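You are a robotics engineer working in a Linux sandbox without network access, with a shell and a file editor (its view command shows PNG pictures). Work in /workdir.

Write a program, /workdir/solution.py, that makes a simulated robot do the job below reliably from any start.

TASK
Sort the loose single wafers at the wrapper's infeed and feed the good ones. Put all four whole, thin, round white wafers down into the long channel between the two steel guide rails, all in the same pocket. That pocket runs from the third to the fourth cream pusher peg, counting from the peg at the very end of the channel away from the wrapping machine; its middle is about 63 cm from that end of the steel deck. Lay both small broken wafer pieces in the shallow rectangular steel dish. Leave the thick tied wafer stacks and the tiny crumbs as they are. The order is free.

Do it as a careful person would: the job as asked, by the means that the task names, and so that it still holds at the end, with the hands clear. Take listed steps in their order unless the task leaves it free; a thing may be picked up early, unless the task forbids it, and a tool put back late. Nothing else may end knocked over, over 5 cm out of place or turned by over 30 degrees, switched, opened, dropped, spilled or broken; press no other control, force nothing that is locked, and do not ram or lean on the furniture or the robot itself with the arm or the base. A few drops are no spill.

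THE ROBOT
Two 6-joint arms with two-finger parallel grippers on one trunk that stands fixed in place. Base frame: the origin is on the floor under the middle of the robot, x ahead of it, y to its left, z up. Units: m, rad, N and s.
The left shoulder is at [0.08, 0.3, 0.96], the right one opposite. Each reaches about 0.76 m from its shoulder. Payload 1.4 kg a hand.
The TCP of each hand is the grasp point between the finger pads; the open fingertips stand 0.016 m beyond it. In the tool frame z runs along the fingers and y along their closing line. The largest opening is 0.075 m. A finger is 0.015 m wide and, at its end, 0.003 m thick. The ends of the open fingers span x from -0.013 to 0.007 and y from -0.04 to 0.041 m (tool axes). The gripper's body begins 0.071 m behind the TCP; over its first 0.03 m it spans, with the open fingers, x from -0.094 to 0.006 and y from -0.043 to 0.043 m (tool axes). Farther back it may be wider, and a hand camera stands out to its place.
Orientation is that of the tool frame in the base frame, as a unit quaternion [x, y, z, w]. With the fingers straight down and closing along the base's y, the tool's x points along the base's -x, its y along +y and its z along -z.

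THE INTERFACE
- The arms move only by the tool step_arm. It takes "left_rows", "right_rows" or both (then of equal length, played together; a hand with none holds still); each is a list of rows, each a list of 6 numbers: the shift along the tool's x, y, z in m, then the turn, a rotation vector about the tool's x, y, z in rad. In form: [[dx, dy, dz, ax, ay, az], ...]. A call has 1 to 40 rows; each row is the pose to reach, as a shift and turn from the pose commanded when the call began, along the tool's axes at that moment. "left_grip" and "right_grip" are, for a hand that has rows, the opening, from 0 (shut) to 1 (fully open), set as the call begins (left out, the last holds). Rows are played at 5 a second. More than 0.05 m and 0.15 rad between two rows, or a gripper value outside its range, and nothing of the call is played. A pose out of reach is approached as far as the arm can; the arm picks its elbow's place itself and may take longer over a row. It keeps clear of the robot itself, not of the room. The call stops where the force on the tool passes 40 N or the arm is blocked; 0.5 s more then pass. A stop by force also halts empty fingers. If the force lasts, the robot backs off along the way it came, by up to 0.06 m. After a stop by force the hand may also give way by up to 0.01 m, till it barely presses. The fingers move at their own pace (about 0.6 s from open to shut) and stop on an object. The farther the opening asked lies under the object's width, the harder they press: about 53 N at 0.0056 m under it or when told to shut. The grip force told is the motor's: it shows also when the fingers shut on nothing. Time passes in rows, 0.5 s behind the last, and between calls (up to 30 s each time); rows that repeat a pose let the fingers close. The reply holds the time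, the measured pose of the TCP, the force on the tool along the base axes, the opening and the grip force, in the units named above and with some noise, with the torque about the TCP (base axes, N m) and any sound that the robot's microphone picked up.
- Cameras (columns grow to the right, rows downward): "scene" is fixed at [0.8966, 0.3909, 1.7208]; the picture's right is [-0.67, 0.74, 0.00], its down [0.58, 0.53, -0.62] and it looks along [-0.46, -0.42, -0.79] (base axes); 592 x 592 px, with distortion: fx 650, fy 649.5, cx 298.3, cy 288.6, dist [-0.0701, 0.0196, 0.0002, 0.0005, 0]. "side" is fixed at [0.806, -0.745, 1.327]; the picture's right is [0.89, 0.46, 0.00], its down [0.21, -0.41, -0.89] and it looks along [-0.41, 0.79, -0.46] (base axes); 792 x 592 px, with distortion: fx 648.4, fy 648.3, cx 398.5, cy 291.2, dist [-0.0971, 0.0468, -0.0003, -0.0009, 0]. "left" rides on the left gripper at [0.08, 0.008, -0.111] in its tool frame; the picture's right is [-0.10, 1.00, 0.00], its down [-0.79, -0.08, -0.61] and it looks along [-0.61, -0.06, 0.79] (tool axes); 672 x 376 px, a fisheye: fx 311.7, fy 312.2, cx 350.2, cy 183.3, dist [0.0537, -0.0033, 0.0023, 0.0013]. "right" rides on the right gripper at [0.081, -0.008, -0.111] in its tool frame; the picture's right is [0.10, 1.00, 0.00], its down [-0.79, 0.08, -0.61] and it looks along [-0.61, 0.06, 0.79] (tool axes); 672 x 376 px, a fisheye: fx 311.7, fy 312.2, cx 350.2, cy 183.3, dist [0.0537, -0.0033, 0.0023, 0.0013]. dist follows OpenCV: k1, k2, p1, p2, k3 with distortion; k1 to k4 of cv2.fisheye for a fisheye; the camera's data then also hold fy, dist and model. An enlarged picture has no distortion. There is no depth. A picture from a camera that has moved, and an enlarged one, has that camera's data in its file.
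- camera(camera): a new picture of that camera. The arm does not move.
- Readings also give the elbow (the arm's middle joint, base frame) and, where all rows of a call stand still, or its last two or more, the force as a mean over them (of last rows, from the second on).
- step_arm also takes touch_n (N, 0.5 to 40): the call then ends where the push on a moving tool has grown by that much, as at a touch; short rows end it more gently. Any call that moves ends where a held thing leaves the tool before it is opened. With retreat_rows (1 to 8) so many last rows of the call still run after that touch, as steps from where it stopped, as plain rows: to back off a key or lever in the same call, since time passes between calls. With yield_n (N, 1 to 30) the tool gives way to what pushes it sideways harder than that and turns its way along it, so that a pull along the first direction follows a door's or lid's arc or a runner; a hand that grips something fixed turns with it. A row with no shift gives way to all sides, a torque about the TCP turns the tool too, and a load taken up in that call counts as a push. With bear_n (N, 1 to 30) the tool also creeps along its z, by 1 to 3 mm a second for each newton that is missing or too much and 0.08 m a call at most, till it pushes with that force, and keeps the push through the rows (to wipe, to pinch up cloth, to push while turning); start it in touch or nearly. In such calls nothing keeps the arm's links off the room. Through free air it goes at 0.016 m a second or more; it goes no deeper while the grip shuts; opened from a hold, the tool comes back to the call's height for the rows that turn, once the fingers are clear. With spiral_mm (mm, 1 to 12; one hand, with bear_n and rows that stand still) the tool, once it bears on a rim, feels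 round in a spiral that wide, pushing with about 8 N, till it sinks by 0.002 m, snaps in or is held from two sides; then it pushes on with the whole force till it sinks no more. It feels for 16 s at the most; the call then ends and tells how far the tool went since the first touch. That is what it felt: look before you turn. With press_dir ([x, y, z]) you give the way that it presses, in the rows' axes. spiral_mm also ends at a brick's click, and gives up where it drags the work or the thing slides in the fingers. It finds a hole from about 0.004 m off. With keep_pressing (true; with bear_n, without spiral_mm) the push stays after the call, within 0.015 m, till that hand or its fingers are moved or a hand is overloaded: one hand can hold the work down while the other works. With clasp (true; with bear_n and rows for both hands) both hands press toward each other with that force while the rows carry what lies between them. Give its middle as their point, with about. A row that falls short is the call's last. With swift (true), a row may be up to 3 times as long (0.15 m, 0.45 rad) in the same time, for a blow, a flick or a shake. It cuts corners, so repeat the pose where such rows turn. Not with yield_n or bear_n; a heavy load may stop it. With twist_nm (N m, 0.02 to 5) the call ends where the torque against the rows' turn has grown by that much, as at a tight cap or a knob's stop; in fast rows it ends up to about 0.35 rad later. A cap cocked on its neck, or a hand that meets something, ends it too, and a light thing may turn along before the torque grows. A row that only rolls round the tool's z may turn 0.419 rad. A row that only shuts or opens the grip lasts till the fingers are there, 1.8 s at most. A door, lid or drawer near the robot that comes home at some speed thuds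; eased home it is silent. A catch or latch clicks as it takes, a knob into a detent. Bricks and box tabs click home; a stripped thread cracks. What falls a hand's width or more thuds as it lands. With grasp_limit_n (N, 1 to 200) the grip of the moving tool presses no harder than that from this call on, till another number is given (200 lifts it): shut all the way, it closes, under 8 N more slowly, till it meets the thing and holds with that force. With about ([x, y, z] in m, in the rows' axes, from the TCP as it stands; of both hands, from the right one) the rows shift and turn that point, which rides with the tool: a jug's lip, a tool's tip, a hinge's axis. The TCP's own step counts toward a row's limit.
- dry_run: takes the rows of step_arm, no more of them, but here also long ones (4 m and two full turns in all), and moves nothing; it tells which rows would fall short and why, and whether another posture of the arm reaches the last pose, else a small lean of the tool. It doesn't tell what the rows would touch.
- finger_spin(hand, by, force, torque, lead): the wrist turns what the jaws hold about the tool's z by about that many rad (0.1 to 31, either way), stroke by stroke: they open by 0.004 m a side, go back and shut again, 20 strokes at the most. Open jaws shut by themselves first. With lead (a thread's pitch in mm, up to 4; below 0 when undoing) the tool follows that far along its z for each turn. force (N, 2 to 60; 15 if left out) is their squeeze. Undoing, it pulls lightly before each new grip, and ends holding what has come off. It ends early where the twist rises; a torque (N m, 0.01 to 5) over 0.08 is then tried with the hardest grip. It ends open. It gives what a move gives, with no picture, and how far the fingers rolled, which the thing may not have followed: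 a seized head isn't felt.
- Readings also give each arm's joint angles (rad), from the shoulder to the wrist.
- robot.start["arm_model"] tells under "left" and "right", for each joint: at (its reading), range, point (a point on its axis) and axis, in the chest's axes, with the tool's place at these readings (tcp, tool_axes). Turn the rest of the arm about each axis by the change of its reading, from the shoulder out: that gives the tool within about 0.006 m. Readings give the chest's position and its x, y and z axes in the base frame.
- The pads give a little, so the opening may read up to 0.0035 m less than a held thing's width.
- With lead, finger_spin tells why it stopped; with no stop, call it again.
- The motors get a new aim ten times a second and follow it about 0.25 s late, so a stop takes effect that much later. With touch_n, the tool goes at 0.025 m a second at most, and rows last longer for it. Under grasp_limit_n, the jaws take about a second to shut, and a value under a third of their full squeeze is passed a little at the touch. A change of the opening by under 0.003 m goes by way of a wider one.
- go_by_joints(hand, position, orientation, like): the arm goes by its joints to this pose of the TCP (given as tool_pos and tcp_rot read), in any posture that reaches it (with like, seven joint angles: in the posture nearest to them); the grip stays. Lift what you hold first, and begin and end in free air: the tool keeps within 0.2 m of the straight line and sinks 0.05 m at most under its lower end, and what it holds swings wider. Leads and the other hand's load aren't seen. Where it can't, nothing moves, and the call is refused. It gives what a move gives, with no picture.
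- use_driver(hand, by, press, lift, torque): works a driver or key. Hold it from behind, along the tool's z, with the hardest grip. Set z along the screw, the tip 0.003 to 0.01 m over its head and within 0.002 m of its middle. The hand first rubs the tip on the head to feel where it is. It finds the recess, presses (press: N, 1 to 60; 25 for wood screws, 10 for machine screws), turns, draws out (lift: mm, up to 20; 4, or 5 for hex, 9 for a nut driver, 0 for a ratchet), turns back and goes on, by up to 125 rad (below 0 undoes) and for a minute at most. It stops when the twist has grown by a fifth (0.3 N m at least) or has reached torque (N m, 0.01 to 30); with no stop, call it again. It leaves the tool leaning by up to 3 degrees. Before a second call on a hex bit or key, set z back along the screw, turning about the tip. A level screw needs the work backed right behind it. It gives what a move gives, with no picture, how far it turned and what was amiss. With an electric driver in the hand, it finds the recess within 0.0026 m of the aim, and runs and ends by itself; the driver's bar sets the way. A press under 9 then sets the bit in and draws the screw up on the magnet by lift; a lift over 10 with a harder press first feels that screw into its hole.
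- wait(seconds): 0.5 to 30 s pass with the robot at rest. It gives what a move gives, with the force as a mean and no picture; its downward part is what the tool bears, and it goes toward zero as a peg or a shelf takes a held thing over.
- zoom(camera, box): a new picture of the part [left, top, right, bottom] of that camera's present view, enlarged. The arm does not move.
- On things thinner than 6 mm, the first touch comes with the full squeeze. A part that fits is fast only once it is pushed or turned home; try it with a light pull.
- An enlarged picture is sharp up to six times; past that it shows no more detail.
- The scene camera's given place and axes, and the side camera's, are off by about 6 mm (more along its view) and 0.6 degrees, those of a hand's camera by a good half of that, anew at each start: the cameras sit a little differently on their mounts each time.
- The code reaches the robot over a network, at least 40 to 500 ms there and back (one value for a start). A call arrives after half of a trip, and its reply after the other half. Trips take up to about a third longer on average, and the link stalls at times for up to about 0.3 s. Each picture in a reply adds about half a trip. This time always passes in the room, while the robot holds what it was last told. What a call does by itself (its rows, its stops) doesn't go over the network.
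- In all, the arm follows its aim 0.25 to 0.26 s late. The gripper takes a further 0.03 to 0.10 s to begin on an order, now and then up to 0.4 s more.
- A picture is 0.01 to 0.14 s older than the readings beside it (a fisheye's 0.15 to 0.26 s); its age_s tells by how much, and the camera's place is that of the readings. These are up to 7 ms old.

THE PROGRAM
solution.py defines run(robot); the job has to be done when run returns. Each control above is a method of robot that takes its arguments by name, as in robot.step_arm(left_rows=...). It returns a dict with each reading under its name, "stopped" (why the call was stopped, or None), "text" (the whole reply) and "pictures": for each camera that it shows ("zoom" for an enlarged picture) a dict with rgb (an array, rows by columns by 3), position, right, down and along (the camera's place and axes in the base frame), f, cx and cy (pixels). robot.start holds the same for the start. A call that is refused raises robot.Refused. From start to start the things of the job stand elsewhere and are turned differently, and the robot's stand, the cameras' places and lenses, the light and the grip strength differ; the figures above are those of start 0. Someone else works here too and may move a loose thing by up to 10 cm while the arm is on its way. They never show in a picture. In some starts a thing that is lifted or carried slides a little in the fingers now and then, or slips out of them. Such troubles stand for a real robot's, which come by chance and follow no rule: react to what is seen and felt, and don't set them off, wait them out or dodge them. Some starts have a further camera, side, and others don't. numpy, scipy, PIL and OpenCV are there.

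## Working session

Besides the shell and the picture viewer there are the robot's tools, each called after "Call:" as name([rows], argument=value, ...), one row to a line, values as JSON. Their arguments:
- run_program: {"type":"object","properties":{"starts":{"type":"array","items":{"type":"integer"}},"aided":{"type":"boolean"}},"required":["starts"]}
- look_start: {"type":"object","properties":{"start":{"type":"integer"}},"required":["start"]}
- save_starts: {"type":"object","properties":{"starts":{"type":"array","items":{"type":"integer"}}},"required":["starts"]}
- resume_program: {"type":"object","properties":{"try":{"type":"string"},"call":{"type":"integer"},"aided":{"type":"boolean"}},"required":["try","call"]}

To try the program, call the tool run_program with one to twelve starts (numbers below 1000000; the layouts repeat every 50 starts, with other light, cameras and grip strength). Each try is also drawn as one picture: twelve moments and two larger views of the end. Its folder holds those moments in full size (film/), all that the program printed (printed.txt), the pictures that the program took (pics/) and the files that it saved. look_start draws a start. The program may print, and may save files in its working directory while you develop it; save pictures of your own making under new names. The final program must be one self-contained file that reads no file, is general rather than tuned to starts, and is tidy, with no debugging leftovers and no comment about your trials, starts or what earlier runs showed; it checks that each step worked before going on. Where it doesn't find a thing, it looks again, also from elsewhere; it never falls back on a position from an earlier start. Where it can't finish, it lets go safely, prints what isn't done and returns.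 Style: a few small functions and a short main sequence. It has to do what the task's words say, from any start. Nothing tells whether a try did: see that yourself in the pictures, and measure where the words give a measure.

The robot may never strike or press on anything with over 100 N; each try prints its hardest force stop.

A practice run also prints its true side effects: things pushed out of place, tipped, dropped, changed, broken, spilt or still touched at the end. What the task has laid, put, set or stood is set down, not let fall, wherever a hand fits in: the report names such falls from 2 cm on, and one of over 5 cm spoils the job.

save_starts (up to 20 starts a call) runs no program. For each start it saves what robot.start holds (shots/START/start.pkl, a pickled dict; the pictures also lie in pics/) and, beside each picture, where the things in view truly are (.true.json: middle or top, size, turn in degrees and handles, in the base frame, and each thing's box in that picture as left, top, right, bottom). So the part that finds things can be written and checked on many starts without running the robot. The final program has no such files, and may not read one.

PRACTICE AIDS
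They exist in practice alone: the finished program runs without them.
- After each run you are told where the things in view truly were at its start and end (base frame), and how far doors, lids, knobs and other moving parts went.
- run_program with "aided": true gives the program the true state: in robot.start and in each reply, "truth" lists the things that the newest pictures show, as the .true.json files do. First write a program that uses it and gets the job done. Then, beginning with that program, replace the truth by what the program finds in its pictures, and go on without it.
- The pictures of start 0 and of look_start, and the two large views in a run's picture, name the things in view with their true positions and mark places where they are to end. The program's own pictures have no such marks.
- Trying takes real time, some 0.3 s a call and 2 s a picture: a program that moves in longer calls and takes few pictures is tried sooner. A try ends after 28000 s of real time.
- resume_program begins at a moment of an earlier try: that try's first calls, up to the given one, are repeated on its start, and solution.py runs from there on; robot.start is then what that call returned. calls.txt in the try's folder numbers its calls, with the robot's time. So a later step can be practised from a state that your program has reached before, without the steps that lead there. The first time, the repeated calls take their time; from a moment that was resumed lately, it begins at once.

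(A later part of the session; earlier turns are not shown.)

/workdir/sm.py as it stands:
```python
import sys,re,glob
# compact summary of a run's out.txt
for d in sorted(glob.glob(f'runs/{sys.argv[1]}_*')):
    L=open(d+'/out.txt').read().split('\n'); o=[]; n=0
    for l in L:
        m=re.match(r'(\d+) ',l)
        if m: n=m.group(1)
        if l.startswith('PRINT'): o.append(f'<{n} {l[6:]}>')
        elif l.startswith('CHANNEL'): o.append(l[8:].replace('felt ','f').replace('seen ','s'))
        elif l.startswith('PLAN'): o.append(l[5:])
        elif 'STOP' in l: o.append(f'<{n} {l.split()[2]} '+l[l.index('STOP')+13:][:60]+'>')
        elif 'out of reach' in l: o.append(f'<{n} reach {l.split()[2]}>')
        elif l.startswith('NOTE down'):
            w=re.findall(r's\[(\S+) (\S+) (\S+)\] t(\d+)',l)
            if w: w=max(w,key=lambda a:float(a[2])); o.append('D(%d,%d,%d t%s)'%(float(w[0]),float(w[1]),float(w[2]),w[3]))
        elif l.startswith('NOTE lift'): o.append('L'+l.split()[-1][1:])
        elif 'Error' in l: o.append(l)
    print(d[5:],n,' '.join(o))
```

Call:
run_program(starts=[0,1,2,3,7,8,9,10], aided=true)

```text
start 0: the program ran to its end; ended at 460 s after 242 calls; force stops 0; side effects: wafer is still touched; single sago wafer was let fall 3 cm into its place; picture: runs/029_start0/film.png
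truly, at the start (base frame, m): broken wafer middle [0.553, 0.063, 0.882], turned 90.0 degrees; wafer dish top [0.555, 0.299, 0.883], turned 90.0 degrees; broken wafer middle [0.567, 0.147, 0.882], turned -131.0 degrees; single sago wafer middle [0.555, -0.021, 0.882], turned 90.0 degrees; tail feed pocket top [0.75, -0.073, 0.88], turned 90.0 degrees; single sago wafer middle [0.555, -0.111, 0.882], turned 90.0 degrees; single sago wafer middle [0.555, -0.201, 0.882], turned 90.0 degrees; single sago wafer middle [0.557, -0.31, 0.882], turned 130.0 degrees; steel wafer dish middle [0.555, 0.299, 0.892], turned 90.0 degrees; medium tied wafer stack middle [0.55, 0.6, 0.917], turned 90.0 degrees; fanned tied wafer stack middle [0.75, 0.304, 0.916], turned 90.0 degrees; chain pusher middle [0.75, 0.25, 0.882], slid to -0.0 (shut -0.104, open 0.004); chain carrier middle [0.746, -0.277, 0.794], slid to 0.0 (shut -0.363, open 1.749); chain pusher middle [0.75, -0.395, 0.882], slid to -0.0 (shut -0.104, open 0.004); chain carrier middle [0.746, 0.25, 0.794], slid to 0.0 (shut -0.89, open 1.223); chain carrier middle [0.745, 0.368, 0.794], slid to 0.0 (shut -1.008, open 1.104)
truly, at the end (base frame, m): broken wafer middle [0.539, 0.267, 0.886], turned 58.0 degrees; wafer dish top [0.555, 0.297, 0.883], turned 90.0 degrees; broken wafer middle [0.561, 0.332, 0.886], turned -144.0 degrees; single sago wafer middle [0.394, -0.305, 1.058], turned 77.0 degrees; tail feed pocket top [0.75, -0.073, 0.88], turned 90.0 degrees; single sago wafer middle [0.749, -0.101, 0.882], turned 82.0 degrees; single sago wafer middle [0.555, -0.201, 0.882], turned 90.0 degrees; single sago wafer middle [0.557, -0.31, 0.882], turned 130.0 degrees; steel wafer dish middle [0.555, 0.297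, 0.892], turned 90.0 degrees; medium tied wafer stack middle [0.55, 0.6, 0.917], turned 90.0 degrees; fanned tied wafer stack middle [0.75, 0.304, 0.916], turned 90.0 degrees; chain pusher middle [0.75, -0.395, 0.882], slid to -0.0 (shut -0.104, open 0.004); chain pusher middle [0.75, 0.25, 0.882], slid to -0.0 (shut -0.104, open 0.004); chain pusher middle [0.75, -0.18, 0.882], slid to -0.0 (shut -0.104, open 0.004); chain pusher middle [0.75, 0.465, 0.882], slid to -0.0 (shut -0.104, open 0.004); long tied wafer stack middle [0.75, 0.517, 0.916], turned 90.0 degrees
truly, parts that move: chain pusher slides from -104 (shut) to 4 (open) mm: -0 at the start, -0 to -0 on the way, -0 at the end; chain carrier slides from -363 (shut) to 1749 (open) mm: 0 at the start, 0 to 0 on the way, 0 at the end; chain carrier slides from -890 (shut) to 1223 (open) mm: 0 at the start, 0 to 0 on the way, 0 at the end; chain carrier slides from -1008 (shut) to 1104 (open) mm: 0 at the start, 0 to 0 on the way, 0 at the end; chain carrier slides from -793 (shut) to 1320 (open) mm: 0 at the start, 0 to 0 on the way, 0 at the end; chain carrier slides from -460 (shut) to 1653 (open) mm: 0 at the start, 0 to 0 on the way, 0 at the end; chain carrier slides from -244 (shut) to 1868 (open) mm: 0 at the start, 0 to 0 on the way, 0 at the end; chain carrier slides from -675 (shut) to 1438 (open) mm: 0 at the start, 0 to 0 on the way, 0 at the end
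Trying a wafer again: it is no longer there.
Trying a wafer again: it is no longer there.
Trying a wafer again: it is no longer there.
Trying a wafer again: it is no longer there.
Trying a wafer again: it is no longer there.
Trying a wafer again: it is no longer there.
Trying a wafer again: it is no longer there.
Trying a wafer again: it is no longer there.
Trying a wafer again: it is no longer there.
Trying a wafer again: it is no longer there.
Trying a wafer again: it is no longer there.
Trying a wafer again: it is no longer there.
Trying a wafer again: it is no longer there.
Trying a wafer again: it is no longer there.
left over 0 2

start 1: the program ran to its end; ended at 641 s after 412 calls; force stops 0; side effects: wafer is still touched; picture: runs/029_start1/film.png
truly, at the start (base frame, m): broken wafer middle [0.453, 0.044, 0.882], turned 90.0 degrees; wafer dish top [0.44, 0.307, 0.883], turned 80.0 degrees; broken wafer middle [0.473, 0.106, 0.882], turned 29.0 degrees; single sago wafer middle [0.474, -0.028, 0.882], turned 168.0 degrees; tail feed pocket top [0.65, -0.073, 0.88], turned 90.0 degrees; single sago wafer middle [0.455, -0.13, 0.882], turned 90.0 degrees; single sago wafer middle [0.455, -0.22, 0.882], turned 90.0 degrees; single sago wafer middle [0.45, -0.323, 0.882], turned -134.0 degrees; steel wafer dish middle [0.44, 0.307, 0.892], turned 80.0 degrees; medium tied wafer stack middle [0.45, 0.6, 0.917], turned 90.0 degrees; fanned tied wafer stack middle [0.65, 0.304, 0.916], turned 90.0 degrees; chain pusher middle [0.65, 0.25, 0.882], slid to -0.0 (shut -0.104, open 0.004); chain carrier middle [0.646, -0.277, 0.794], slid to 0.0 (shut -0.363, open 1.749); chain pusher middle [0.65, -0.395, 0.882], slid to -0.0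 (shut -0.104, open 0.004); chain carrier middle [0.646, 0.25, 0.794], slid to 0.0 (shut -0.89, open 1.223); chain pusher middle [0.65, -0.277, 0.782], slid to -0.0 (shut -0.004, open 0.104)
truly, at the end (base frame, m): broken wafer middle [0.435, 0.285, 0.886], turned 76.0 degrees; wafer dish top [0.441, 0.305, 0.883], turned 80.0 degrees; broken wafer middle [0.444, 0.347, 0.886], turned 43.0 degrees; single sago wafer middle [0.653, -0.078, 0.887], turned 153.0 degrees; tail feed pocket top [0.65, -0.073, 0.88], turned 90.0 degrees; single sago wafer middle [0.653, -0.078, 0.882], turned 79.0 degrees; single sago wafer middle [0.304, -0.298, 1.06], turned 54.0 degrees; single sago wafer middle [0.65, -0.08, 0.891], turned -133.0 degrees; steel wafer dish middle [0.441, 0.305, 0.892], turned 80.0 degrees; medium tied wafer stack middle [0.45, 0.6, 0.917], turned 90.0 degrees; fanned tied wafer stack middle [0.65, 0.304, 0.916], turned 90.0 degrees; chain pusher middle [0.65, 0.25, 0.882], slid to -0.0 (shut -0.104, open 0.004); chain pusher middle [0.65, -0.395, 0.882], slid to -0.0 (shut -0.104, open 0.004); chain pusher middle [0.65, -0.18, 0.882], slid to -0.0 (shut -0.104, open 0.004); chain pusher middle [0.65, 0.465, 0.882], slid to -0.0 (shut -0.104, open 0.004); chain carrier middle [0.646, -0.277, 0.794], slid to 0.0 (shut -0.363, open 1.749)
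truly, parts that move: chain pusher slides from -104 (shut) to 4 (open) mm: -0 at the start, -0 to -0 on the way, -0 at the end; chain carrier slides from -363 (shut) to 1749 (open) mm: 0 at the start, 0 to 0 on the way, 0 at the end; chain carrier slides from -890 (shut) to 1223 (open) mm: 0 at the start, 0 to 0 on the way, 0 at the end; chain pusher slides from -4 (shut) to 104 (open) mm: -0 at the start, -0 to -0 on the way, -0 at the end; chain carrier slides from -1008 (shut) to 1104 (open) mm: 0 at the start, 0 to 0 on the way, 0 at the end; chain carrier slides from -793 (shut) to 1320 (open) mm: 0 at the start, 0 to 0 on the way, 0 at the end; chain carrier slides from -460 (shut) to 1653 (open) mm: 0 at the start, 0 to 0 on the way, 0 at the end; chain carrier slides from -244 (shut) to 1868 (open) mm: 0 at the start, 0 to 0 on the way, 0 at the end
Trying a wafer again: it left the fingers.
Trying a wafer again: it left the fingers.
left over 0 0

start 2: the program ran to its end; ended at 482 s after 266 calls; force stops 0; side effects: wafer is still touched; picture: runs/029_start2/film.png
truly, at the start (base frame, m): broken wafer middle [0.453, -0.006, 0.882], turned 90.0 degrees; wafer dish top [0.437, 0.212, 0.883], turned -93.0 degrees; broken wafer middle [0.452, 0.057, 0.882], turned 90.0 degrees; single sago wafer middle [0.465, -0.078, 0.882], turned 99.0 degrees; tail feed pocket top [0.65, -0.123, 0.88], turned 90.0 degrees; single sago wafer middle [0.455, -0.18, 0.882], turned 90.0 degrees; single sago wafer middle [0.455, -0.27, 0.882], turned 90.0 degrees; single sago wafer middle [0.468, -0.371, 0.882], turned -25.0 degrees; steel wafer dish middle [0.437, 0.212, 0.892], turned -93.0 degrees; medium tied wafer stack middle [0.45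, 0.55, 0.917], turned 90.0 degrees; chain pusher middle [0.65, -0.23, 0.882], slid to -0.0 (shut -0.104, open 0.004); chain carrier middle [0.646, -0.327, 0.794], slid to 0.0 (shut -0.363, open 1.749); fanned tied wafer stack middle [0.65, 0.254, 0.916], turned 90.0 degrees; chain carrier middle [0.646, -0.23, 0.794], slid to 0.0 (shut -0.46, open 1.653); chain pusher middle [0.65, 0.2, 0.882], slid to -0.0 (shut -0.104, open 0.004); chain pusher middle [0.65, 0.415, 0.882], slid to -0.0 (shut -0.104, open 0.004)
truly, at the end (base frame, m): broken wafer middle [0.431, 0.175, 0.886], turned 77.0 degrees; wafer dish top [0.439, 0.205, 0.883], turned -93.0 degrees; broken wafer middle [0.46, 0.248, 0.886], turned 46.0 degrees; single sago wafer middle [0.305, -0.301, 1.056], turned 85.0 degrees; tail feed pocket top [0.65, -0.123, 0.88], turned 90.0 degrees; single sago wafer middle [0.651, -0.135, 0.882], turned 80.0 degrees; single sago wafer middle [0.455, -0.27, 0.882], turned 90.0 degrees; single sago wafer middle [0.434, -0.431, 0.882], turned -26.0 degrees; steel wafer dish middle [0.439, 0.205, 0.892], turned -93.0 degrees; medium tied wafer stack middle [0.45, 0.55, 0.917], turned 90.0 degrees; fanned tied wafer stack middle [0.65, 0.254, 0.916], turned 90.0 degrees; chain pusher middle [0.65, -0.23, 0.882], slid to -0.0 (shut -0.104, open 0.004); chain pusher middle [0.65, -0.445, 0.882], slid to -0.0 (shut -0.104, open 0.004); chain pusher middle [0.65, 0.415, 0.882], slid to -0.0 (shut -0.104, open 0.004); chain pusher middle [0.65, 0.2, 0.882], slid to -0.0 (shut -0.104, open 0.004); long tied wafer stack middle [0.65, 0.467, 0.916], turned 90.0 degrees
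truly, parts that move: chain pusher slides from -104 (shut) to 4 (open) mm: -0 at the start, -0 to -0 on the way, -0 at the end; chain carrier slides from -363 (shut) to 1749 (open) mm: 0 at the start, 0 to 0 on the way, 0 at the end; chain carrier slides from -460 (shut) to 1653 (open) mm: 0 at the start, 0 to 0 on the way, 0 at the end; chain carrier slides from -890 (shut) to 1223 (open) mm: 0 at the start, 0 to 0 on the way, 0 at the end; chain carrier slides from -675 (shut) to 1438 (open) mm: 0 at the start, 0 to 0 on the way, 0 at the end; chain carrier slides from -793 (shut) to 1320 (open) mm: 0 at the start, 0 to 0 on the way, 0 at the end; chain carrier slides from -578 (shut) to 1534 (open) mm: 0 at the start, 0 to 0 on the way, 0 at the end; sliding guide rail slides from 0 (shut) to 30 (open) mm: 0 at the start, 0 to 0 on the way, 0 at the end
Trying a wafer again: it is no longer there.
Trying a wafer again: it is no longer there.
Trying a wafer again: it is no longer there.
Trying a wafer again: it is no longer there.
Trying a wafer again: it is no longer there.
Trying a wafer again: it is no longer there.
Trying a wafer again: it is no longer there.
Trying a wafer again: it is no longer there.
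Trying a wafer again: it is no longer there.
Trying a wafer again: it is no longer there.
Trying a wafer again: it is no longer there.
Trying a wafer again: it is no longer there.
Trying a wafer again: it is no longer there.
Trying a wafer again: it is no longer there.
left over 0 2

start 3: the program ran to its end; ended at 470 s after 237 calls; force stops 0; side effects: wafer is still touched; picture: runs/029_start3/film.png
truly, at the start (base frame, m): broken wafer middle [0.445, 0.062, 0.882], turned -41.0 degrees; wafer dish top [0.455, 0.294, 0.883], turned 90.0 degrees; broken wafer middle [0.461, 0.141, 0.882], turned -35.0 degrees; single sago wafer middle [0.455, -0.026, 0.882], turned 90.0 degrees; tail feed pocket top [0.65, -0.073, 0.88], turned 90.0 degrees; single sago wafer middle [0.455, -0.116, 0.882], turned 90.0 degrees; single sago wafer middle [0.455, -0.206, 0.882], turned 90.0 degrees; single sago wafer middle [0.446, -0.322, 0.882], turned -35.0 degrees; steel wafer dish middle [0.455, 0.294, 0.892], turned 90.0 degrees; medium tied wafer stack middle [0.45, 0.6, 0.917], turned 90.0 degrees; fanned tied wafer stack middle [0.65, 0.304, 0.916], turned 90.0 degrees; chain pusher middle [0.65, 0.25, 0.882], slid to -0.0 (shut -0.104, open 0.004); chain carrier middle [0.646, -0.277, 0.794], slid to 0.0 (shut -0.363, open 1.749); chain pusher middle [0.65, -0.395, 0.882], slid to -0.0 (shut -0.104, open 0.004); chain pusher middle [0.65, -0.18, 0.882], slid to -0.0 (shut -0.104, open 0.004); chain carrier middle [0.646, -0.18, 0.794], slid to 0.0 (shut -0.46, open 1.653)
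truly, at the end (base frame, m): broken wafer middle [0.442, 0.273, 0.886], turned 27.0 degrees; wafer dish top [0.459, 0.305, 0.883], turned 89.0 degrees; broken wafer middle [0.464, 0.342, 0.886], turned 10.0 degrees; single sago wafer middle [0.307, -0.306, 1.049], turned 77.0 degrees; tail feed pocket top [0.65, -0.073, 0.88], turned 90.0 degrees; single sago wafer middle [0.455, -0.116, 0.882], turned 90.0 degrees; single sago wafer middle [0.455, -0.206, 0.882], turned 90.0 degrees; single sago wafer middle [0.446, -0.322, 0.882], turned -35.0 degrees; steel wafer dish middle [0.459, 0.305, 0.892], turned 89.0 degrees; medium tied wafer stack middle [0.45, 0.6, 0.917], turned 90.0 degrees; fanned tied wafer stack middle [0.65, 0.304, 0.916], turned 90.0 degrees; chain pusher middle [0.65, -0.395, 0.882], slid to -0.0 (shut -0.104, open 0.004); chain pusher middle [0.65, 0.25, 0.882], slid to -0.0 (shut -0.104, open 0.004); chain pusher middle [0.65, -0.18, 0.882], slid to -0.0 (shut -0.104, open 0.004); chain pusher middle [0.65, 0.465, 0.882], slid to -0.0 (shut -0.104, open 0.004); long tied wafer stack middle [0.65, 0.517, 0.916], turned 90.0 degrees
truly, parts that move: chain pusher slides from -104 (shut) to 4 (open) mm: -0 at the start, -0 to -0 on the way, -0 at the end; chain carrier slides from -363 (shut) to 1749 (open) mm: 0 at the start, 0 to 0 on the way, 0 at the end; chain carrier slides from -460 (shut) to 1653 (open) mm: 0 at the start, 0 to 0 on the way, 0 at the end; sliding guide rail slides from 0 (shut) to 30 (open) mm: 0 at the start, 0 to 0 on the way, 0 at the end; chain carrier slides from -578 (shut) to 1534 (open) mm: 0 at the start, 0 to 0 on the way, 0 at the end
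Trying a piece again: the fingers did not get it.
Trying a wafer again: it is no longer there.
Trying a wafer again: it is no longer there.
Trying a wafer again: it is no longer there.
Trying a wafer again: it is no longer there.
Trying a wafer again: it is no longer there.
Trying a wafer again: it is no longer there.
Trying a wafer again: it is no longer there.
Trying a wafer again: it is no longer there.
Trying a wafer again: it is no longer there.
Trying a wafer again: it is no longer there.
Trying a wafer again: it is no longer there.
Trying a wafer again: it is no longer there.
Trying a wafer again: it is no longer there.
Trying a wafer again: it is no longer there.
Trying a wafer again: it is no longer there.
left over 0 3

start 7: the program ran to its end; ended at 529 s after 288 calls; force stops 0; side effects: wafer is still touched; picture: runs/029_start7/film.png
truly, at the start (base frame, m): broken wafer middle [0.453, 0.054, 0.882], turned 90.0 degrees; wafer dish top [0.45, 0.376, 0.883], turned -92.0 degrees; broken wafer middle [0.452, 0.117, 0.882], turned 90.0 degrees; single sago wafer middle [0.465, -0.03, 0.882], turned 94.0 degrees; tail feed pocket top [0.65, -0.073, 0.88], turned 90.0 degrees; single sago wafer middle [0.455, -0.12, 0.882], turned 90.0 degrees; single sago wafer middle [0.436, -0.212, 0.882], turned 91.0 degrees; single sago wafer middle [0.459, -0.315, 0.882], turned 129.0 degrees; steel wafer dish middle [0.45, 0.376, 0.892], turned -92.0 degrees; medium tied wafer stack middle [0.45, 0.6, 0.917], turned 90.0 degrees; fanned tied wafer stack middle [0.65, 0.304, 0.916], turned 90.0 degrees; chain pusher middle [0.65, 0.25, 0.882], slid to -0.0 (shut -0.104, open 0.004); chain carrier middle [0.646, -0.277, 0.794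], slid to 0.0 (shut -0.363, open 1.749); chain pusher middle [0.65, -0.395, 0.882], slid to -0.0 (shut -0.104, open 0.004); chain carrier middle [0.646, 0.368, 0.794], slid to 0.0 (shut -1.008, open 1.104); chain pusher middle [0.65, -0.277, 0.782], slid to -0.0 (shut -0.004, open 0.104)
truly, at the end (base frame, m): broken wafer middle [0.452, 0.355, 0.886], turned 53.0 degrees; wafer dish top [0.453, 0.388, 0.883], turned -92.0 degrees; broken wafer middle [0.449, 0.421, 0.886], turned 56.0 degrees; single sago wafer middle [0.653, -0.071, 0.882], turned 79.0 degrees; tail feed pocket top [0.65, -0.073, 0.88], turned 90.0 degrees; single sago wafer middle [0.653, -0.069, 0.887], turned 80.0 degrees; single sago wafer middle [0.652, -0.073, 0.891], turned 81.0 degrees; single sago wafer middle [0.302, -0.298, 1.059], turned 128.0 degrees; steel wafer dish middle [0.453, 0.388, 0.892], turned -92.0 degrees; medium tied wafer stack middle [0.45, 0.6, 0.917], turned 90.0 degrees; fanned tied wafer stack middle [0.65, 0.304, 0.916], turned 90.0 degrees; chain pusher middle [0.65, 0.25, 0.882], slid to -0.0 (shut -0.104, open 0.004); chain pusher middle [0.65, -0.395, 0.882], slid to -0.0 (shut -0.104, open 0.004); chain pusher middle [0.65, -0.18, 0.882], slid to -0.0 (shut -0.104, open 0.004); chain pusher middle [0.65, 0.465, 0.882], slid to -0.0 (shut -0.104, open 0.004); long tied wafer stack middle [0.65, 0.517, 0.916], turned 90.0 degrees
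truly, parts that move: chain pusher slides from -104 (shut) to 4 (open) mm: -0 at the start, -0 to -0 on the way, -0 at the end; chain carrier slides from -363 (shut) to 1749 (open) mm: 0 at the start, 0 to 0 on the way, 0 at the end; chain carrier slides from -1008 (shut) to 1104 (open) mm: 0 at the start, 0 to 0 on the way, 0 at the end; chain pusher slides from -4 (shut) to 104 (open) mm: -0 at the start, -0 to -0 on the way, -0 at the end; chain carrier slides from -793 (shut) to 1320 (open) mm: 0 at the start, 0 to 0 on the way, 0 at the end; chain carrier slides from -460 (shut) to 1653 (open) mm: 0 at the start, 0 to 0 on the way, 0 at the end; chain carrier slides from -675 (shut) to 1438 (open) mm: 0 at the start, 0 to 0 on the way, 0 at the end; chain carrier slides from -578 (shut) to 1534 (open) mm: 0 at the start, 0 to 0 on the way, 0 at the end
left over 0 0

start 8: the program ran to its end; ended at 412 s after 238 calls; force stops 0; side effects: wafer is still touched; picture: runs/029_start8/film.png
truly, at the start (base frame, m): broken wafer middle [0.45, 0.095, 0.882], turned 133.0 degrees; wafer dish top [0.432, 0.444, 0.883], turned 89.0 degrees; broken wafer middle [0.46, 0.158, 0.882], turned 25.0 degrees; single sago wafer middle [0.437, 0.004, 0.882], turned 91.0 degrees; tail feed pocket top [0.65, -0.023, 0.88], turned 90.0 degrees; single sago wafer middle [0.455, -0.098, 0.882], turned 90.0 degrees; single sago wafer middle [0.455, -0.188, 0.882], turned 90.0 degrees; single sago wafer middle [0.455, -0.278, 0.882], turned 90.0 degrees; steel wafer dish middle [0.432, 0.444, 0.892], turned 89.0 degrees; chain pusher middle [0.65, 0.3, 0.882], slid to -0.0 (shut -0.104, open 0.004); chain pusher middle [0.65, -0.345, 0.882], slid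 to -0.0 (shut -0.104, open 0.004); fanned tied wafer stack middle [0.65, 0.354, 0.916], turned 90.0 degrees; chain carrier middle [0.646, -0.345, 0.794], slid to 0.0 (shut -0.244, open 1.868); chain carrier middle [0.646, -0.227, 0.794], slid to 0.0 (shut -0.363, open 1.749); chain carrier middle [0.646, 0.418, 0.794], slid to 0.0 (shut -1.008, open 1.104); medium tied wafer stack middle [0.45, 0.65, 0.917], turned 90.0 degrees
truly, at the end (base frame, m): broken wafer middle [0.428, 0.403, 0.886], turned -150.0 degrees; wafer dish top [0.433, 0.451, 0.883], turned 89.0 degrees; broken wafer middle [0.438, 0.483, 0.886], turned 53.0 degrees; single sago wafer middle [0.3, -0.297, 1.056], turned 72.0 degrees; tail feed pocket top [0.65, -0.023, 0.88], turned 90.0 degrees; single sago wafer middle [0.455, -0.098, 0.882], turned 90.0 degrees; single sago wafer middle [0.455, -0.188, 0.882], turned 90.0 degrees; single sago wafer middle [0.455, -0.278, 0.882], turned 90.0 degrees; steel wafer dish middle [0.433, 0.451, 0.892], turned 89.0 degrees; fanned tied wafer stack middle [0.65, 0.354, 0.916], turned 90.0 degrees; chain pusher middle [0.65, -0.345, 0.882], slid to -0.0 (shut -0.104, open 0.004); chain pusher middle [0.65, 0.3, 0.882], slid to -0.0 (shut -0.104, open 0.004); medium tied wafer stack middle [0.45, 0.65, 0.917], turned 90.0 degrees; chain pusher middle [0.65, -0.13, 0.882], slid to -0.0 (shut -0.104, open 0.004); chain carrier middle [0.646, -0.345, 0.794], slid to 0.0 (shut -0.244, open 1.868); chain carrier middle [0.646, -0.227, 0.794], slid to 0.0 (shut -0.363, open 1.749)
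truly, parts that move: chain pusher slides from -104 (shut) to 4 (open) mm: -0 at the start, -0 to -0 on the way, -0 at the end; chain carrier slides from -244 (shut) to 1868 (open) mm: 0 at the start, 0 to 0 on the way, 0 at the end; chain carrier slides from -363 (shut) to 1749 (open) mm: 0 at the start, 0 to 0 on the way, 0 at the end; chain carrier slides from -1008 (shut) to 1104 (open) mm: 0 at the start, 0 to 0 on the way, 0 at the end; chain carrier slides from -675 (shut) to 1438 (open) mm: 0 at the start, 0 to 0 on the way, 0 at the end; chain carrier slides from -460 (shut) to 1653 (open) mm: 0 at the start, 0 to 0 on the way, 0 at the end; sliding guide rail slides from 0 (shut) to 30 (open) mm: 0 at the start, 0 to 0 on the way, 0 at the end; chain carrier slides from -578 (shut) to 1534 (open) mm: 0 at the start, 0 to 0 on the way, 0 at the end
Trying a piece again: it left the fingers.
Trying a wafer again: it is no longer there.
Trying a wafer again: it is no longer there.
Trying a wafer again: it is no longer there.
Trying a wafer again: it is no longer there.
Trying a wafer again: it is no longer there.
Trying a wafer again: it is no longer there.
Trying a wafer again: it is no longer there.
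Trying a wafer again: it is no longer there.
Trying a wafer again: it is no longer there.
Trying a wafer again: it is no longer there.
Trying a wafer again: it is no longer there.
Trying a wafer again: it is no longer there.
Trying a wafer again: it is no longer there.
Trying a wafer again: it is no longer there.
Trying a wafer again: it is no longer there.
left over 0 3

start 9: the program ran to its end; ended at 599 s after 370 calls; force stops 0; side effects: single sago wafer was let fall 2 cm into its place; single sago wafer was let fall 5 cm into its place; picture: runs/029_start9/film.png
truly, at the start (base frame, m): broken wafer middle [0.545, 0.049, 0.882], turned 92.0 degrees; wafer dish top [0.555, 0.296, 0.883], turned 90.0 degrees; broken wafer middle [0.536, 0.115, 0.882], turned 172.0 degrees; single sago wafer middle [0.555, -0.024, 0.882], turned 90.0 degrees; tail feed pocket top [0.75, -0.073, 0.88], turned 90.0 degrees; single sago wafer middle [0.555, -0.114, 0.882], turned 90.0 degrees; single sago wafer middle [0.555, -0.204, 0.882], turned 90.0 degrees; single sago wafer middle [0.543, -0.319, 0.882], turned 36.0 degrees; steel wafer dish middle [0.555, 0.296, 0.892], turned 90.0 degrees; medium tied wafer stack middle [0.55, 0.6, 0.917], turned 90.0 degrees; fanned tied wafer stack middle [0.75, 0.304, 0.916], turned 90.0 degrees; chain carrier middle [0.746, -0.277, 0.794], slid to 0.0 (shut -0.363, open 1.749); chain pusher middle [0.75, 0.25, 0.882], slid to -0.0 (shut -0.104, open 0.004); chain pusher middle [0.75, -0.395, 0.882], slid to -0.0 (shut -0.104, open 0.004); chain carrier middle [0.746, 0.25, 0.794], slid to 0.0 (shut -0.89, open 1.223); wafer crumb middle [0.729, 0.15, 0.881], turned 115.0 degrees
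truly, at the end (base frame, m): broken wafer middle [0.547, 0.27, 0.886], turned 89.0 degrees; wafer dish top [0.56, 0.318, 0.883], turned 90.0 degrees; broken wafer middle [0.543, 0.353, 0.886], turned -142.0 degrees; single sago wafer middle [0.748, -0.106, 0.882], turned 99.0 degrees; tail feed pocket top [0.75, -0.073, 0.88], turned 90.0 degrees; single sago wafer middle [0.746, -0.104, 0.896], turned 63.0 degrees; single sago wafer middle [0.753, -0.109, 0.887], turned 81.0 degrees; single sago wafer middle [0.746, -0.108, 0.891], turned 37.0 degrees; steel wafer dish middle [0.56, 0.318, 0.892], turned 90.0 degrees; medium tied wafer stack middle [0.55, 0.6, 0.917], turned 90.0 degrees; fanned tied wafer stack middle [0.75, 0.304, 0.916], turned 90.0 degrees; chain pusher middle [0.75, -0.395, 0.882], slid to -0.0 (shut -0.104, open 0.004); chain pusher middle [0.75, -0.18, 0.882], slid to -0.0 (shut -0.104, open 0.004); chain pusher middle [0.75, 0.25, 0.882], slid to -0.0 (shut -0.104, open 0.004); wafer crumb middle [0.729, 0.15, 0.881], turned 115.0 degrees
truly, parts that move: chain carrier slides from -363 (shut) to 1749 (open) mm: 0 at the start, 0 to 0 on the way, 0 at the end; chain pusher slides from -104 (shut) to 4 (open) mm: -0 at the start, -0 to -0 on the way, -0 at the end; chain carrier slides from -890 (shut) to 1223 (open) mm: 0 at the start, 0 to 0 on the way, 0 at the end; chain carrier slides from -793 (shut) to 1320 (open) mm: 0 at the start, 0 to 0 on the way, 0 at the end; chain carrier slides from -460 (shut) to 1653 (open) mm: 0 at the start, 0 to 0 on the way, 0 at the end; chain carrier slides from -675 (shut) to 1438 (open) mm: 0 at the start, 0 to 0 on the way, 0 at the end; chain carrier slides from -578 (shut) to 1534 (open) mm: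 0 at the start, 0 to 0 on the way, 0 at the end; sliding guide rail slides from 0 (shut) to 30 (open) mm: 0 at the start, 0 to 0 on the way, 0 at the end
Trying a wafer again: it is no longer there.
Trying a wafer again: it is no longer there.
Trying a wafer again: it left the fingers.
left over 0 0

start 10: the program ran to its end; ended at 645 s after 365 calls; force stops 0; side effects: wafer is still touched; wafer is still touched; picture: runs/029_start10/film.png
truly, at the start (base frame, m): broken wafer middle [0.548, 0.138, 0.882], turned 155.0 degrees; wafer dish top [0.545, 0.375, 0.883], turned 98.0 degrees; broken wafer middle [0.553, 0.215, 0.882], turned 0.0 degrees; single sago wafer middle [0.538, 0.06, 0.882], turned 90.0 degrees; tail feed pocket top [0.75, 0.027, 0.88], turned 90.0 degrees; single sago wafer middle [0.538, -0.03, 0.882], turned 90.0 degrees; single sago wafer middle [0.538, -0.12, 0.882], turned 90.0 degrees; single sago wafer middle [0.563, -0.23, 0.882], turned -67.0 degrees; steel wafer dish middle [0.545, 0.375, 0.892], turned 98.0 degrees; chain pusher middle [0.75, -0.295, 0.882], slid to -0.0 (shut -0.104, open 0.004); chain pusher middle [0.75, 0.35, 0.882], slid to -0.0 (shut -0.104, open 0.004); chain carrier middle [0.746, -0.295, 0.794], slid to 0.0 (shut -0.244, open 1.868); chain carrier middle [0.745, 0.253, 0.794], slid to 0.0 (shut -0.793, open 1.32); chain carrier middle [0.745, 0.35, 0.794], slid to 0.0 (shut -0.89, open 1.223); fanned tied wafer stack middle [0.75, 0.404, 0.916], turned 90.0 degrees; chain pusher middle [0.75, 0.253, 0.782], slid to -0.0 (shut -0.004, open 0.104)
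truly, at the end (base frame, m): broken wafer middle [0.552, 0.331, 0.886], turned -137.0 degrees; wafer dish top [0.545, 0.375, 0.883], turned 98.0 degrees; broken wafer middle [0.537, 0.41, 0.886], turned 52.0 degrees; single sago wafer middle [0.746, 0.055, 0.882], turned 93.0 degrees; tail feed pocket top [0.75, 0.027, 0.88], turned 90.0 degrees; single sago wafer middle [0.39, 0.302, 1.056], turned 106.0 degrees; single sago wafer middle [0.553, 0.027, 0.882], turned 98.0 degrees; single sago wafer middle [0.387, -0.296, 1.055], turned -72.0 degrees; steel wafer dish middle [0.545, 0.375, 0.892], turned 98.0 degrees; fanned tied wafer stack middle [0.75, 0.404, 0.916], turned 90.0 degrees; chain pusher middle [0.75, -0.295, 0.882], slid to -0.0 (shut -0.104, open 0.004); chain pusher middle [0.75, 0.35, 0.882], slid to -0.0 (shut -0.104, open 0.004); chain pusher middle [0.75, 0.135, 0.882], slid to -0.0 (shut -0.104, open 0.004)
truly, parts that move: chain pusher slides from -104 (shut) to 4 (open) mm: -0 at the start, -0 to -0 on the way, -0 at the end; chain carrier slides from -244 (shut) to 1868 (open) mm: 0 at the start, 0 to 0 on the way, 0 at the end; chain carrier slides from -793 (shut) to 1320 (open) mm: 0 at the start, 0 to 0 on the way, 0 at the end; chain carrier slides from -890 (shut) to 1223 (open) mm: 0 at the start, 0 to 0 on the way, 0 at the end; chain pusher slides from -4 (shut) to 104 (open) mm: -0 at the start, -0 to -0 on the way, -0 at the end; chain carrier slides from -675 (shut) to 1438 (open) mm: 0 at the start, 0 to 0 on the way, 0 at the end; chain carrier slides from -363 (shut) to 1749 (open) mm: 0 at the start, 0 to 0 on the way, 0 at the end; chain pusher slides from -95 (shut) to 13 (open) mm: -0 at the start, -0 to -0 on the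 way, -0 at the end
Trying a wafer again: it is no longer there.
Trying a wafer again: it is no longer there.
Trying a wafer again: it is no longer there.
Trying a wafer again: it is no longer there.
Trying a wafer again: it is no longer there.
Trying a wafer again: it is no longer there.
Trying a wafer again: it is no longer there.
Trying a wafer again: it is no longer there.
Trying a wafer again: it is no longer there.
Trying a wafer again: it is no longer there.
Trying a wafer again: it is no longer there.
Trying a wafer again: it is no longer there.
left over 0 2
```

```bash
cd /workdir && python3 sm.py 029 | sed -E 's/(<[0-9]+ Trying a wafer again: it is no longer there.> ){3,}/<...> /'; grep -n -A22 'WIDTH 7' runs/029_start3/out.txt | head -40 | cut -c1-200
```

```text
029_start0 242 L30.9 L31.0 f751.2 s754.8 right [-5.8 -33.8 25.6] [ 0. 61.] L72.3 D(2,-29,28 t32) L73.0 D(0,-29,27 t33) <...> <242 left over 0 2>
029_start1 412 L31.3 L31.8 f648.1 s662.3 right [-8.9 -11.0 20.5] [ 0. 55.] L72.2 D(6,-8,22 t33) L72.5 D(1,-8,23 t27) <227 reach grip<withdraw> L72.3 <266 move<lay_wafer in row 7 (right hand): the held thing left the tool; the com> <266 Trying a wafer again: it left the fingers.> L72.1 D(-4,-11,26 t27) <322 reach grip<withdraw> L72.2 <356 move<lay_wafer in row 7 (right hand): the held thing left the tool; the com> <356 Trying a wafer again: it left the fingers.> L72.8 D(2,-9,22 t12) <412 left over 0 0>
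029_start10 365 L30.9 L31.5 f747.5 s761.3 left [-9.5 24.9 32.1] [-9. 64.] L72.5 D(1,28,36 t32) L72.8 D(-2,29,35 t30) L72.3 <226 Trying a wafer again: it is no longer there.> L72.6 <...> <304 reach move<rise_to> <305 reach move<rise_to> <306 reach move<rise_to> <307 reach move<rise_to> <312 Trying a wafer again: it is no longer there.> <316 reach move<rise_to> <317 reach move<rise_to> <318 reach move<rise_to> <319 reach move<rise_to> <325 Trying a wafer again: it is no longer there.> <329 reach move<rise_to> <330 reach move<rise_to> <331 reach move<rise_to> <332 reach move<rise_to> <337 Trying a wafer again: it is no longer there.> <342 Trying a wafer again: it is no longer there.> <348 Trying a wafer again: it is no longer there.> <352 reach move<rise_to> <353 reach move<rise_to> <354 reach move<rise_to> <355 reach move<rise_to> <361 Trying a wafer again: it is no longer there.> <365 left over 0 2>
029_start2 266 <14 reach move<rehearse> <15 reach move<rehearse> <16 reach move<rehearse> <17 reach move<rehearse> L30.7 L32.0 f647.8 s658.0 right [-9.2 -10.4 20.5] [ 0. 55.] L72.1 D(2,-12,22 t32) L72.3 D(-1,-11,23 t27) <...> <266 left over 0 2>
029_start3 237 <22 Trying a piece again: the fingers did not get it.> L32.0 L31.7 f652.9 s654.0 right [-4.1 0.1 20.5] [ 0. 55.] L72.5 D(1,6,22 t32) <...> <237 left over 0 3>
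029_start7 288 L30.9 L31.4 f652.0 s654.7 right [-5.0 -4.8 20.5] [ 0. 55.] L72.2 D(5,0,23 t33) L72.6 D(4,0,23 t27) L72.5 D(4,-1,22 t18) L73.1 D(1,0,22 t12) <288 left over 0 0>
029_start8 238 <21 move<pick in row 4 (left hand): the held thing left the tool; the comm> <21 Trying a piece again: it left the fingers.> L31.1 L32.7 f648.2 s658.4 right [-8.8 -6.4 20.5] [ 0. 55.] L72.7 D(-2,-9,22 t31) <...> <238 left over 0 3>
029_start9 370 L31.1 L31.9 f748.5 s753.2 right [-8.5 -33.4 23.1] [ 0. 58.] <98 Trying a wafer again: it is no longer there.> L72.8 D(-2,-35,26 t34) <153 Trying a wafer again: it is no longer there.> L72.0 D(1,-33,26 t145) L72.2 D(-4,-36,30 t31) L72.6 D(-4,-36,25 t25) L72.9 D(-3,-34,28 t29) L72.1 <360 move<lay_wafer in row 1 (right hand): the held thing left the tool; the com> <361 Trying a wafer again: it left the fingers.> <370 left over 0 0>
152:WIDTH 74.0
153-142 r grip<hold by[0 0 0] [456.8 -26.9 881.5] y17 t25 r0.2 w72.5 F[4 3 3] s[3.2 4.9 0.5] t0  
154-143 r move<pick by[0 0 20] [451.1 -30.6 889.5] y18 t24 r-0.5 w72.5 F[-3 -1 -2] s[3.9 4.6 0.5] t2  
155-144 r move<pick by[5 3 12] [458.0 -26.6 905.1] y17 t25 r0.0 w72.5 F[0 1 0] s[3.0 4.6 0.9] t0  
156-NOTE lift s[3.0 4.6 0.9] t0 tip [458.0 -26.6 905.1] w72.5
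157-145 r move<lay_wafer by[22 -48 -1] [483.4 -68.9 900.0] y1 t25 r0.2 w72.5 F[5 3 0] s[-0.4 2.9 -1.0] t1 s[-28.4 -47.1 -18.0] t0  
158-146 r move<lay_wafer by[-9 -4 52] [483.2 -76.1 958.5] y-1 t55 r0.1 w72.5 F[4 2 1] s[-3.2 0.1 1.5] t30  
159-NOTE held s[-3.2 0.1 1.5] t30 tip [483.2 -76.1 958.5] w72.5
160-147 r move<lay_wafer by[163 3 -4] [644.7 -75.0 963.5] y-0 t56 r0.4 w72.5 F[-7 -3 -2] s[-3.7 4.0 1.5] t31  
161-148 r move<lay_wafer by[1 2 -8] [646.4 -72.2 954.6] y0 t55 r0.0 w72.5 F[-6 -2 -2] s[-3.4 4.2 1.4] t30  
162-NOTE over s[-7.0 5.0 76.0] t30 tip [646.4 -72.2 954.6] w72.5
163-149 r move<lay_wafer by[0 -1 -25] [646.4 -71.8 937.8] y0 t55 r-0.1 w72.4 F[0 1 2] s[-3.4 3.8 1.2] t30  
164-150 r move<lay_wafer by[-1 -1 -8] [646.1 -72.7 927.1] y0 t55 r-0.1 w72.4 F[2 1 2] s[-4.1 3.7 0.9] t30  
165-151 r move<lay_wafer by[0 0 -19] [646.0 -72.4 911.2] y0 t55 r-0.0 w72.4 F[0 1 2] s[-4.0 3.4 0.8] t30  
166-152 r feel<lay_wafer by[0 0 0] [649.3 -71.0 901.3] y0 t56 r0.4 w72.4 F[0 1 3] s[-3.3 3.0 1.7] t31  
167-153 r feel<lay_wafer by[0 0 0] [653.3 -70.3 899.7] y-0 t57 r0.6 w72.4 F[0 -1 4] s[-4.3 3.3 2.3] t33  
168-154 r feel<lay_wafer by[0 0 0] [654.7 -70.0 900.0] y-0 t58 r0.8 w72.4 F[3 1 4] s[-3.7 3.0 2.0] t32  
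169-NOTE down s[1.0 6.0 22.0] t32 tip [654.7 -70.0 900.0] w72.4
170-155 r grip<withdraw by[0 0 0] [654.7 -70.0 900.0] y-0 t58 r0.9 w72.4 F[2 1 5] s[-3.7 3.0 2.0] t32  
171-156 r move<withdraw by[1 0 55] [647.6 -72.9 930.8] y0 t52 r-1.4 w72.4 F[-7 -2 -1] s[-3.6 3.9 1.2] t26  
172-157 r move<withdraw by[6 2 24] [651.2 -70.5 940.4] y0 t53 r-0.5 w72.4 F[0 1 -1] s[-4.2 3.5 0.6] t27  
173-158 r move<withdraw by[3 0 14] [655.7 -69.6 952.3] y-0 t55 r0.3 w72.4 F[5 2 0] s[-3.7 4.6 -0.3] t29  
174-159 r grip<withdraw by[0 0 0] [655.8 -69.7 952.5] y-0 t55 r0.3 w72.4 F[5 2 0] s[-3.8 4.7 -0.5] t29  
```

```bash
cd /workdir && awk '$1>=220 && $1<=229 || $1>=260 && $1<=268 || $1>=318 && $1<=324 || $1>=352 && $1<=358' runs/029_start1/out.txt | grep -E '^[0-9]' | cut -c1-230; echo; grep -E '^(9[0-9]|14[6-9]|15[0-4]) ' runs/029_start9/out.txt | cut -c1-200
```

```text
220 r move<lay_wafer by[0 0 -17] [640.9 -84.4 914.7] y0 t55 r0.3 w72.5 F[3 1 1] s[1.1 -0.6 -3.7] t29 s[12.1 4.4 -32.7] t0  
221 r move<lay_wafer by[0 0 -6] [640.9 -84.0 914.2] y0 t55 r0.3 w72.5 F[-1 -1 1] s[1.1 -1.0 -3.2] t29 s[12.1 4.0 -32.2] t0  
222 r move<lay_wafer by[0 0 -6] [641.4 -83.7 910.1] y0 t55 r0.3 w72.5 F[-4 -2 1] s[1.6 -1.3 -3.1] t29 s[11.6 3.7 -28.1] t0  
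223 r feel<lay_wafer by[0 0 0] [645.7 -81.7 907.6] y0 t56 r0.9 w72.5 F[0 0 3] s[1.3 -1.3 -2.6] t30 s[7.3 2.7 -25.6] t1  
224 r feel<lay_wafer by[0 0 0] [647.4 -81.3 906.6] y0 t57 r1.2 w72.5 F[0 1 5] s[1.6 -0.7 -2.6] t29 s[5.6 2.3 -24.6] t1  
225 r feel<lay_wafer by[0 0 0] [648.6 -80.6 905.9] y-0 t58 r1.4 w72.5 F[0 0 3] s[1.4 -1.4 -2.9] t28 s[4.4 1.6 -22.9] t1  
226 r feel<lay_wafer by[0 0 0] [649.7 -80.5 905.4] y-0 t58 r1.5 w72.5 F[0 -1 5] s[1.3 -0.5 -2.4] t27 s[3.3 1.5 -23.4] t1  
227 r grip<withdraw by[0 0 0] [651.3 -79.5 908.7] y0 t59 r1.9 w75.1 F[2 2 1] s[-0.3 -1.5 -21.7] t0 s[1.7 0.5 -26.7] t0  ['right hand out of reach, approached as far as the arm can: row 1 (row ']
228 r move<withdraw by[1 0 47] [640.1 -85.0 918.1] y-0 t54 r-0.4 w75.1 F[-2 -1 -1] s[10.9 4.0 -31.1] t0 s[12.9 6.0 -36.1] t0  
229 r move<withdraw by[11 5 37] [652.1 -79.8 964.7] y-0 t56 r0.3 w75.1 F[-6 -3 -1]   
261 r grip<hold by[0 0 0] [450.2 -218.8 881.6] y6 t25 r-0.0 w72.3 F[0 -1 6] s[6.8 -1.2 0.4] t0  
262 r move<pick by[0 0 20] [445.9 -218.9 886.7] y6 t24 r-0.1 w72.3 F[-1 0 -2] s[7.1 -2.1 0.3] t1  
263 r move<pick by[4 0 15] [450.1 -219.3 899.8] y6 t25 r0.0 w72.3 F[1 0 -1] s[6.9 -0.7 -0.8] t0  
264 r move<lay_wafer by[23 135 5] [478.5 -86.0 914.8] y0 t26 r0.5 w72.3 F[-5 -3 -2] s[4.5 -6.0 0.2] t1  
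265 r move<lay_wafer by[0 2 -10] [478.7 -85.5 904.2] y-0 t25 r-0.2 w72.3 F[-4 -2 -2] s[4.3 -6.5 0.8] t0  
266 r move<lay_wafer by[-9 1 48] [480.9 -80.4 948.5] y-0 t55 r-0.2 w65.2 F[0 -1 -1]  STOP stopped in row 7 (right hand): the held thing left the tool; the commanded pose is now the measured one 
267 r grip<withdraw by[0 0 0] [480.7 -80.1 948.4] y-0 t55 r-0.2 w75.0 F[1 -1 0]   
268 r move<withdraw by[0 0 7] [480.0 -80.9 948.5] y-0 t54 r-0.4 w75.0 F[2 1 -2]   
318 r move<lay_wafer by[-1 0 -3] [642.9 -83.2 911.3] y-0 t56 r0.4 w72.1 F[0 0 2] s[10.1 3.2 -23.3] t2 s[10.1 4.2 -29.3] t0 s[2.1 -0.8 -3.3] t30  
319 r move<lay_wafer by[-2 -1 -3] [642.1 -83.5 910.2] y-0 t55 r0.4 w72.1 F[-4 -2 2] s[9.9 3.5 -20.2] t5 s[10.9 4.5 -27.2] t1 s[1.9 -1.5 -3.2] t30  
320 r feel<lay_wafer by[0 0 0] [643.9 -83.1 908.1] y-0 t56 r0.6 w72.1 F[0 0 4] s[9.1 4.1 -19.1] t4 s[9.1 4.1 -25.1] t1 s[1.1 -0.9 -2.1] t27  
321 r feel<lay_wafer by[0 0 0] [644.1 -82.7 907.9] y-0 t56 r0.6 w72.1 F[-1 -1 3] s[9.9 3.7 -18.9] t4 s[8.9 4.7 -24.9] t1 s[1.9 -1.3 -1.9] t27  
322 r grip<withdraw by[0 0 0] [644.5 -81.9 909.9] y-0 t56 r0.7 w75.0 F[2 1 1] s[8.5 2.9 -22.9] t0 s[8.5 2.9 -27.9] t0 s[2.5 -0.1 -18.9] t0  ['right hand out of reach, approached as far as the arm can: row 1 (row ']
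323 r move<withdraw by[0 0 45] [636.6 -86.4 914.9] y-0 t54 r-0.2 w75.0 F[0 1 -2] s[16.4 7.4 -27.9] t0 s[16.4 7.4 -32.9] t0 s[10.4 4.4 -23.9] t0  
324 r move<withdraw by[8 4 40] [645.4 -81.8 965.2] y-0 t56 r0.3 w75.0 F[0 0 -1]   
352 r grip<hold by[0 0 0] [482.1 -85.9 882.3] y13 t26 r0.1 w72.2 F[-1 -2 2] s[6.9 -1.1 -0.3] t0  
353 r move<pick by[0 0 20] [480.0 -86.7 892.3] y13 t24 r-0.3 w72.2 F[-3 -2 -1] s[7.0 -1.3 -0.3] t1  
354 r move<pick by[2 1 10] [482.7 -86.6 903.0] y13 t25 r-0.1 w72.2 F[2 0 0] s[6.3 -0.4 -1.0] t1  
355 r move<lay_wafer by[-8 0 2] [482.1 -83.0 902.1] y0 t25 r0.1 w72.2 F[4 1 0] s[4.9 -6.0 -0.1] t1  
356 r move<lay_wafer by[-13 -1 50] [476.8 -86.1 952.6] y-1 t54 r0.0 w66.1 F[-2 -2 -2]  STOP stopped in row 7 (right hand): the held thing left the tool; the commanded pose is now the measured one 
357 r grip<withdraw by[0 0 0] [476.5 -85.3 952.9] y-1 t54 r-0.0 w74.9 F[-1 0 0]   
358 r move<withdraw by[0 0 2] [477.2 -85.0 952.2] y-0 t55 r-0.0 w74.9 F[3 2 1]   

90 r grip<feel_channel by[0 0 0] [593.8 -106.1 963.4] y0 t56 r0.4 w0.0 F[-3 -1 0]   
91 r move<feel_channel by[8 0 -57] [602.5 -104.5 910.4] y0 t55 r-0.0 w0.0 F[1 0 2] s[-47.5 -9.5 -28.4] t0  
92 r feel<feel_channel by[0 0 0] [627.7 -104.7 907.3] y-0 t55 r-0.1 w0.0 F[-6 -2 1]   
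93 r feel<feel_channel by[0 0 0] [629.8 -105.5 906.1] y0 t53 r-1.1 w0.0 F[-10 -2 3]   
94 r feel<feel_channel by[0 0 0] [630.1 -105.6 906.2] y0 t52 r-1.7 w0.0 F[-2 1 6]   
95 r move<feel_channel by[-36 -1 29] [607.3 -109.8 923.5] y-0 t57 r0.8 w0.0 F[6 3 -1]   
96 r move<feel_channel by[-12 3 13] [595.2 -104.7 937.1] y0 t56 r0.2 w0.0 F[3 1 -1]   
97 r grip<feel_channel by[0 0 0] [595.1 -104.9 937.2] y0 t56 r0.4 w75.0 F[3 1 -1]   
98 r move<hover by[-63 -13 -6] [520.6 -116.2 937.3] y10 t26 r0.3 w75.0 F[-6 -3 -1] s[5.4 8.2 -55.3] t0  
146 r move<withdraw by[-1 0 40] [738.9 -107.8 923.2] y0 t59 r-1.6 w72.9 F[-7 -3 -1] s[1.1 -4.2 -10.2] t37  
147 r move<withdraw by[7 2 31] [742.5 -108.1 933.6] y0 t60 r-1.4 w72.9 F[-2 -2 -2] s[0.5 -3.9 -11.6] t39  
148 r move<withdraw by[4 2 21] [747.6 -105.8 952.6] y0 t64 r-0.3 w72.9 F[9 2 1] s[1.4 -4.2 -12.6] t42  
149 r grip<withdraw by[0 0 0] [747.5 -105.8 952.6] y0 t64 r-0.3 w72.9 F[10 4 1] s[1.5 -4.2 -12.6] t42  
150 r move<lay_wafer by[-168 -1 3] [579.0 -104.1 959.2] y0 t58 r0.0 w74.9 F[6 2 0]   
152 r move<hover by[-76 -7 -27] [492.9 -110.8 935.4] y11 t26 r0.2 w74.9 F[-4 -2 -2]   
153 LOOK r hover<pick_wafer err[1.1 -1.2 -3.0] [1.  3.5 0.8] mount[6.9 -1.5 -9.0] seen [543.2 -317.4] [556.8 -202.1] [521.0 -125.7] [598.6 -102.9] (2.1s)
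154 r grip<withdraw by[0 0 0] [494.1 -112.1 933.1] y11 t26 r0.1 w74.9 F[-5 -2 -2] s[23.9 -16.9 -51.1] t0  
```

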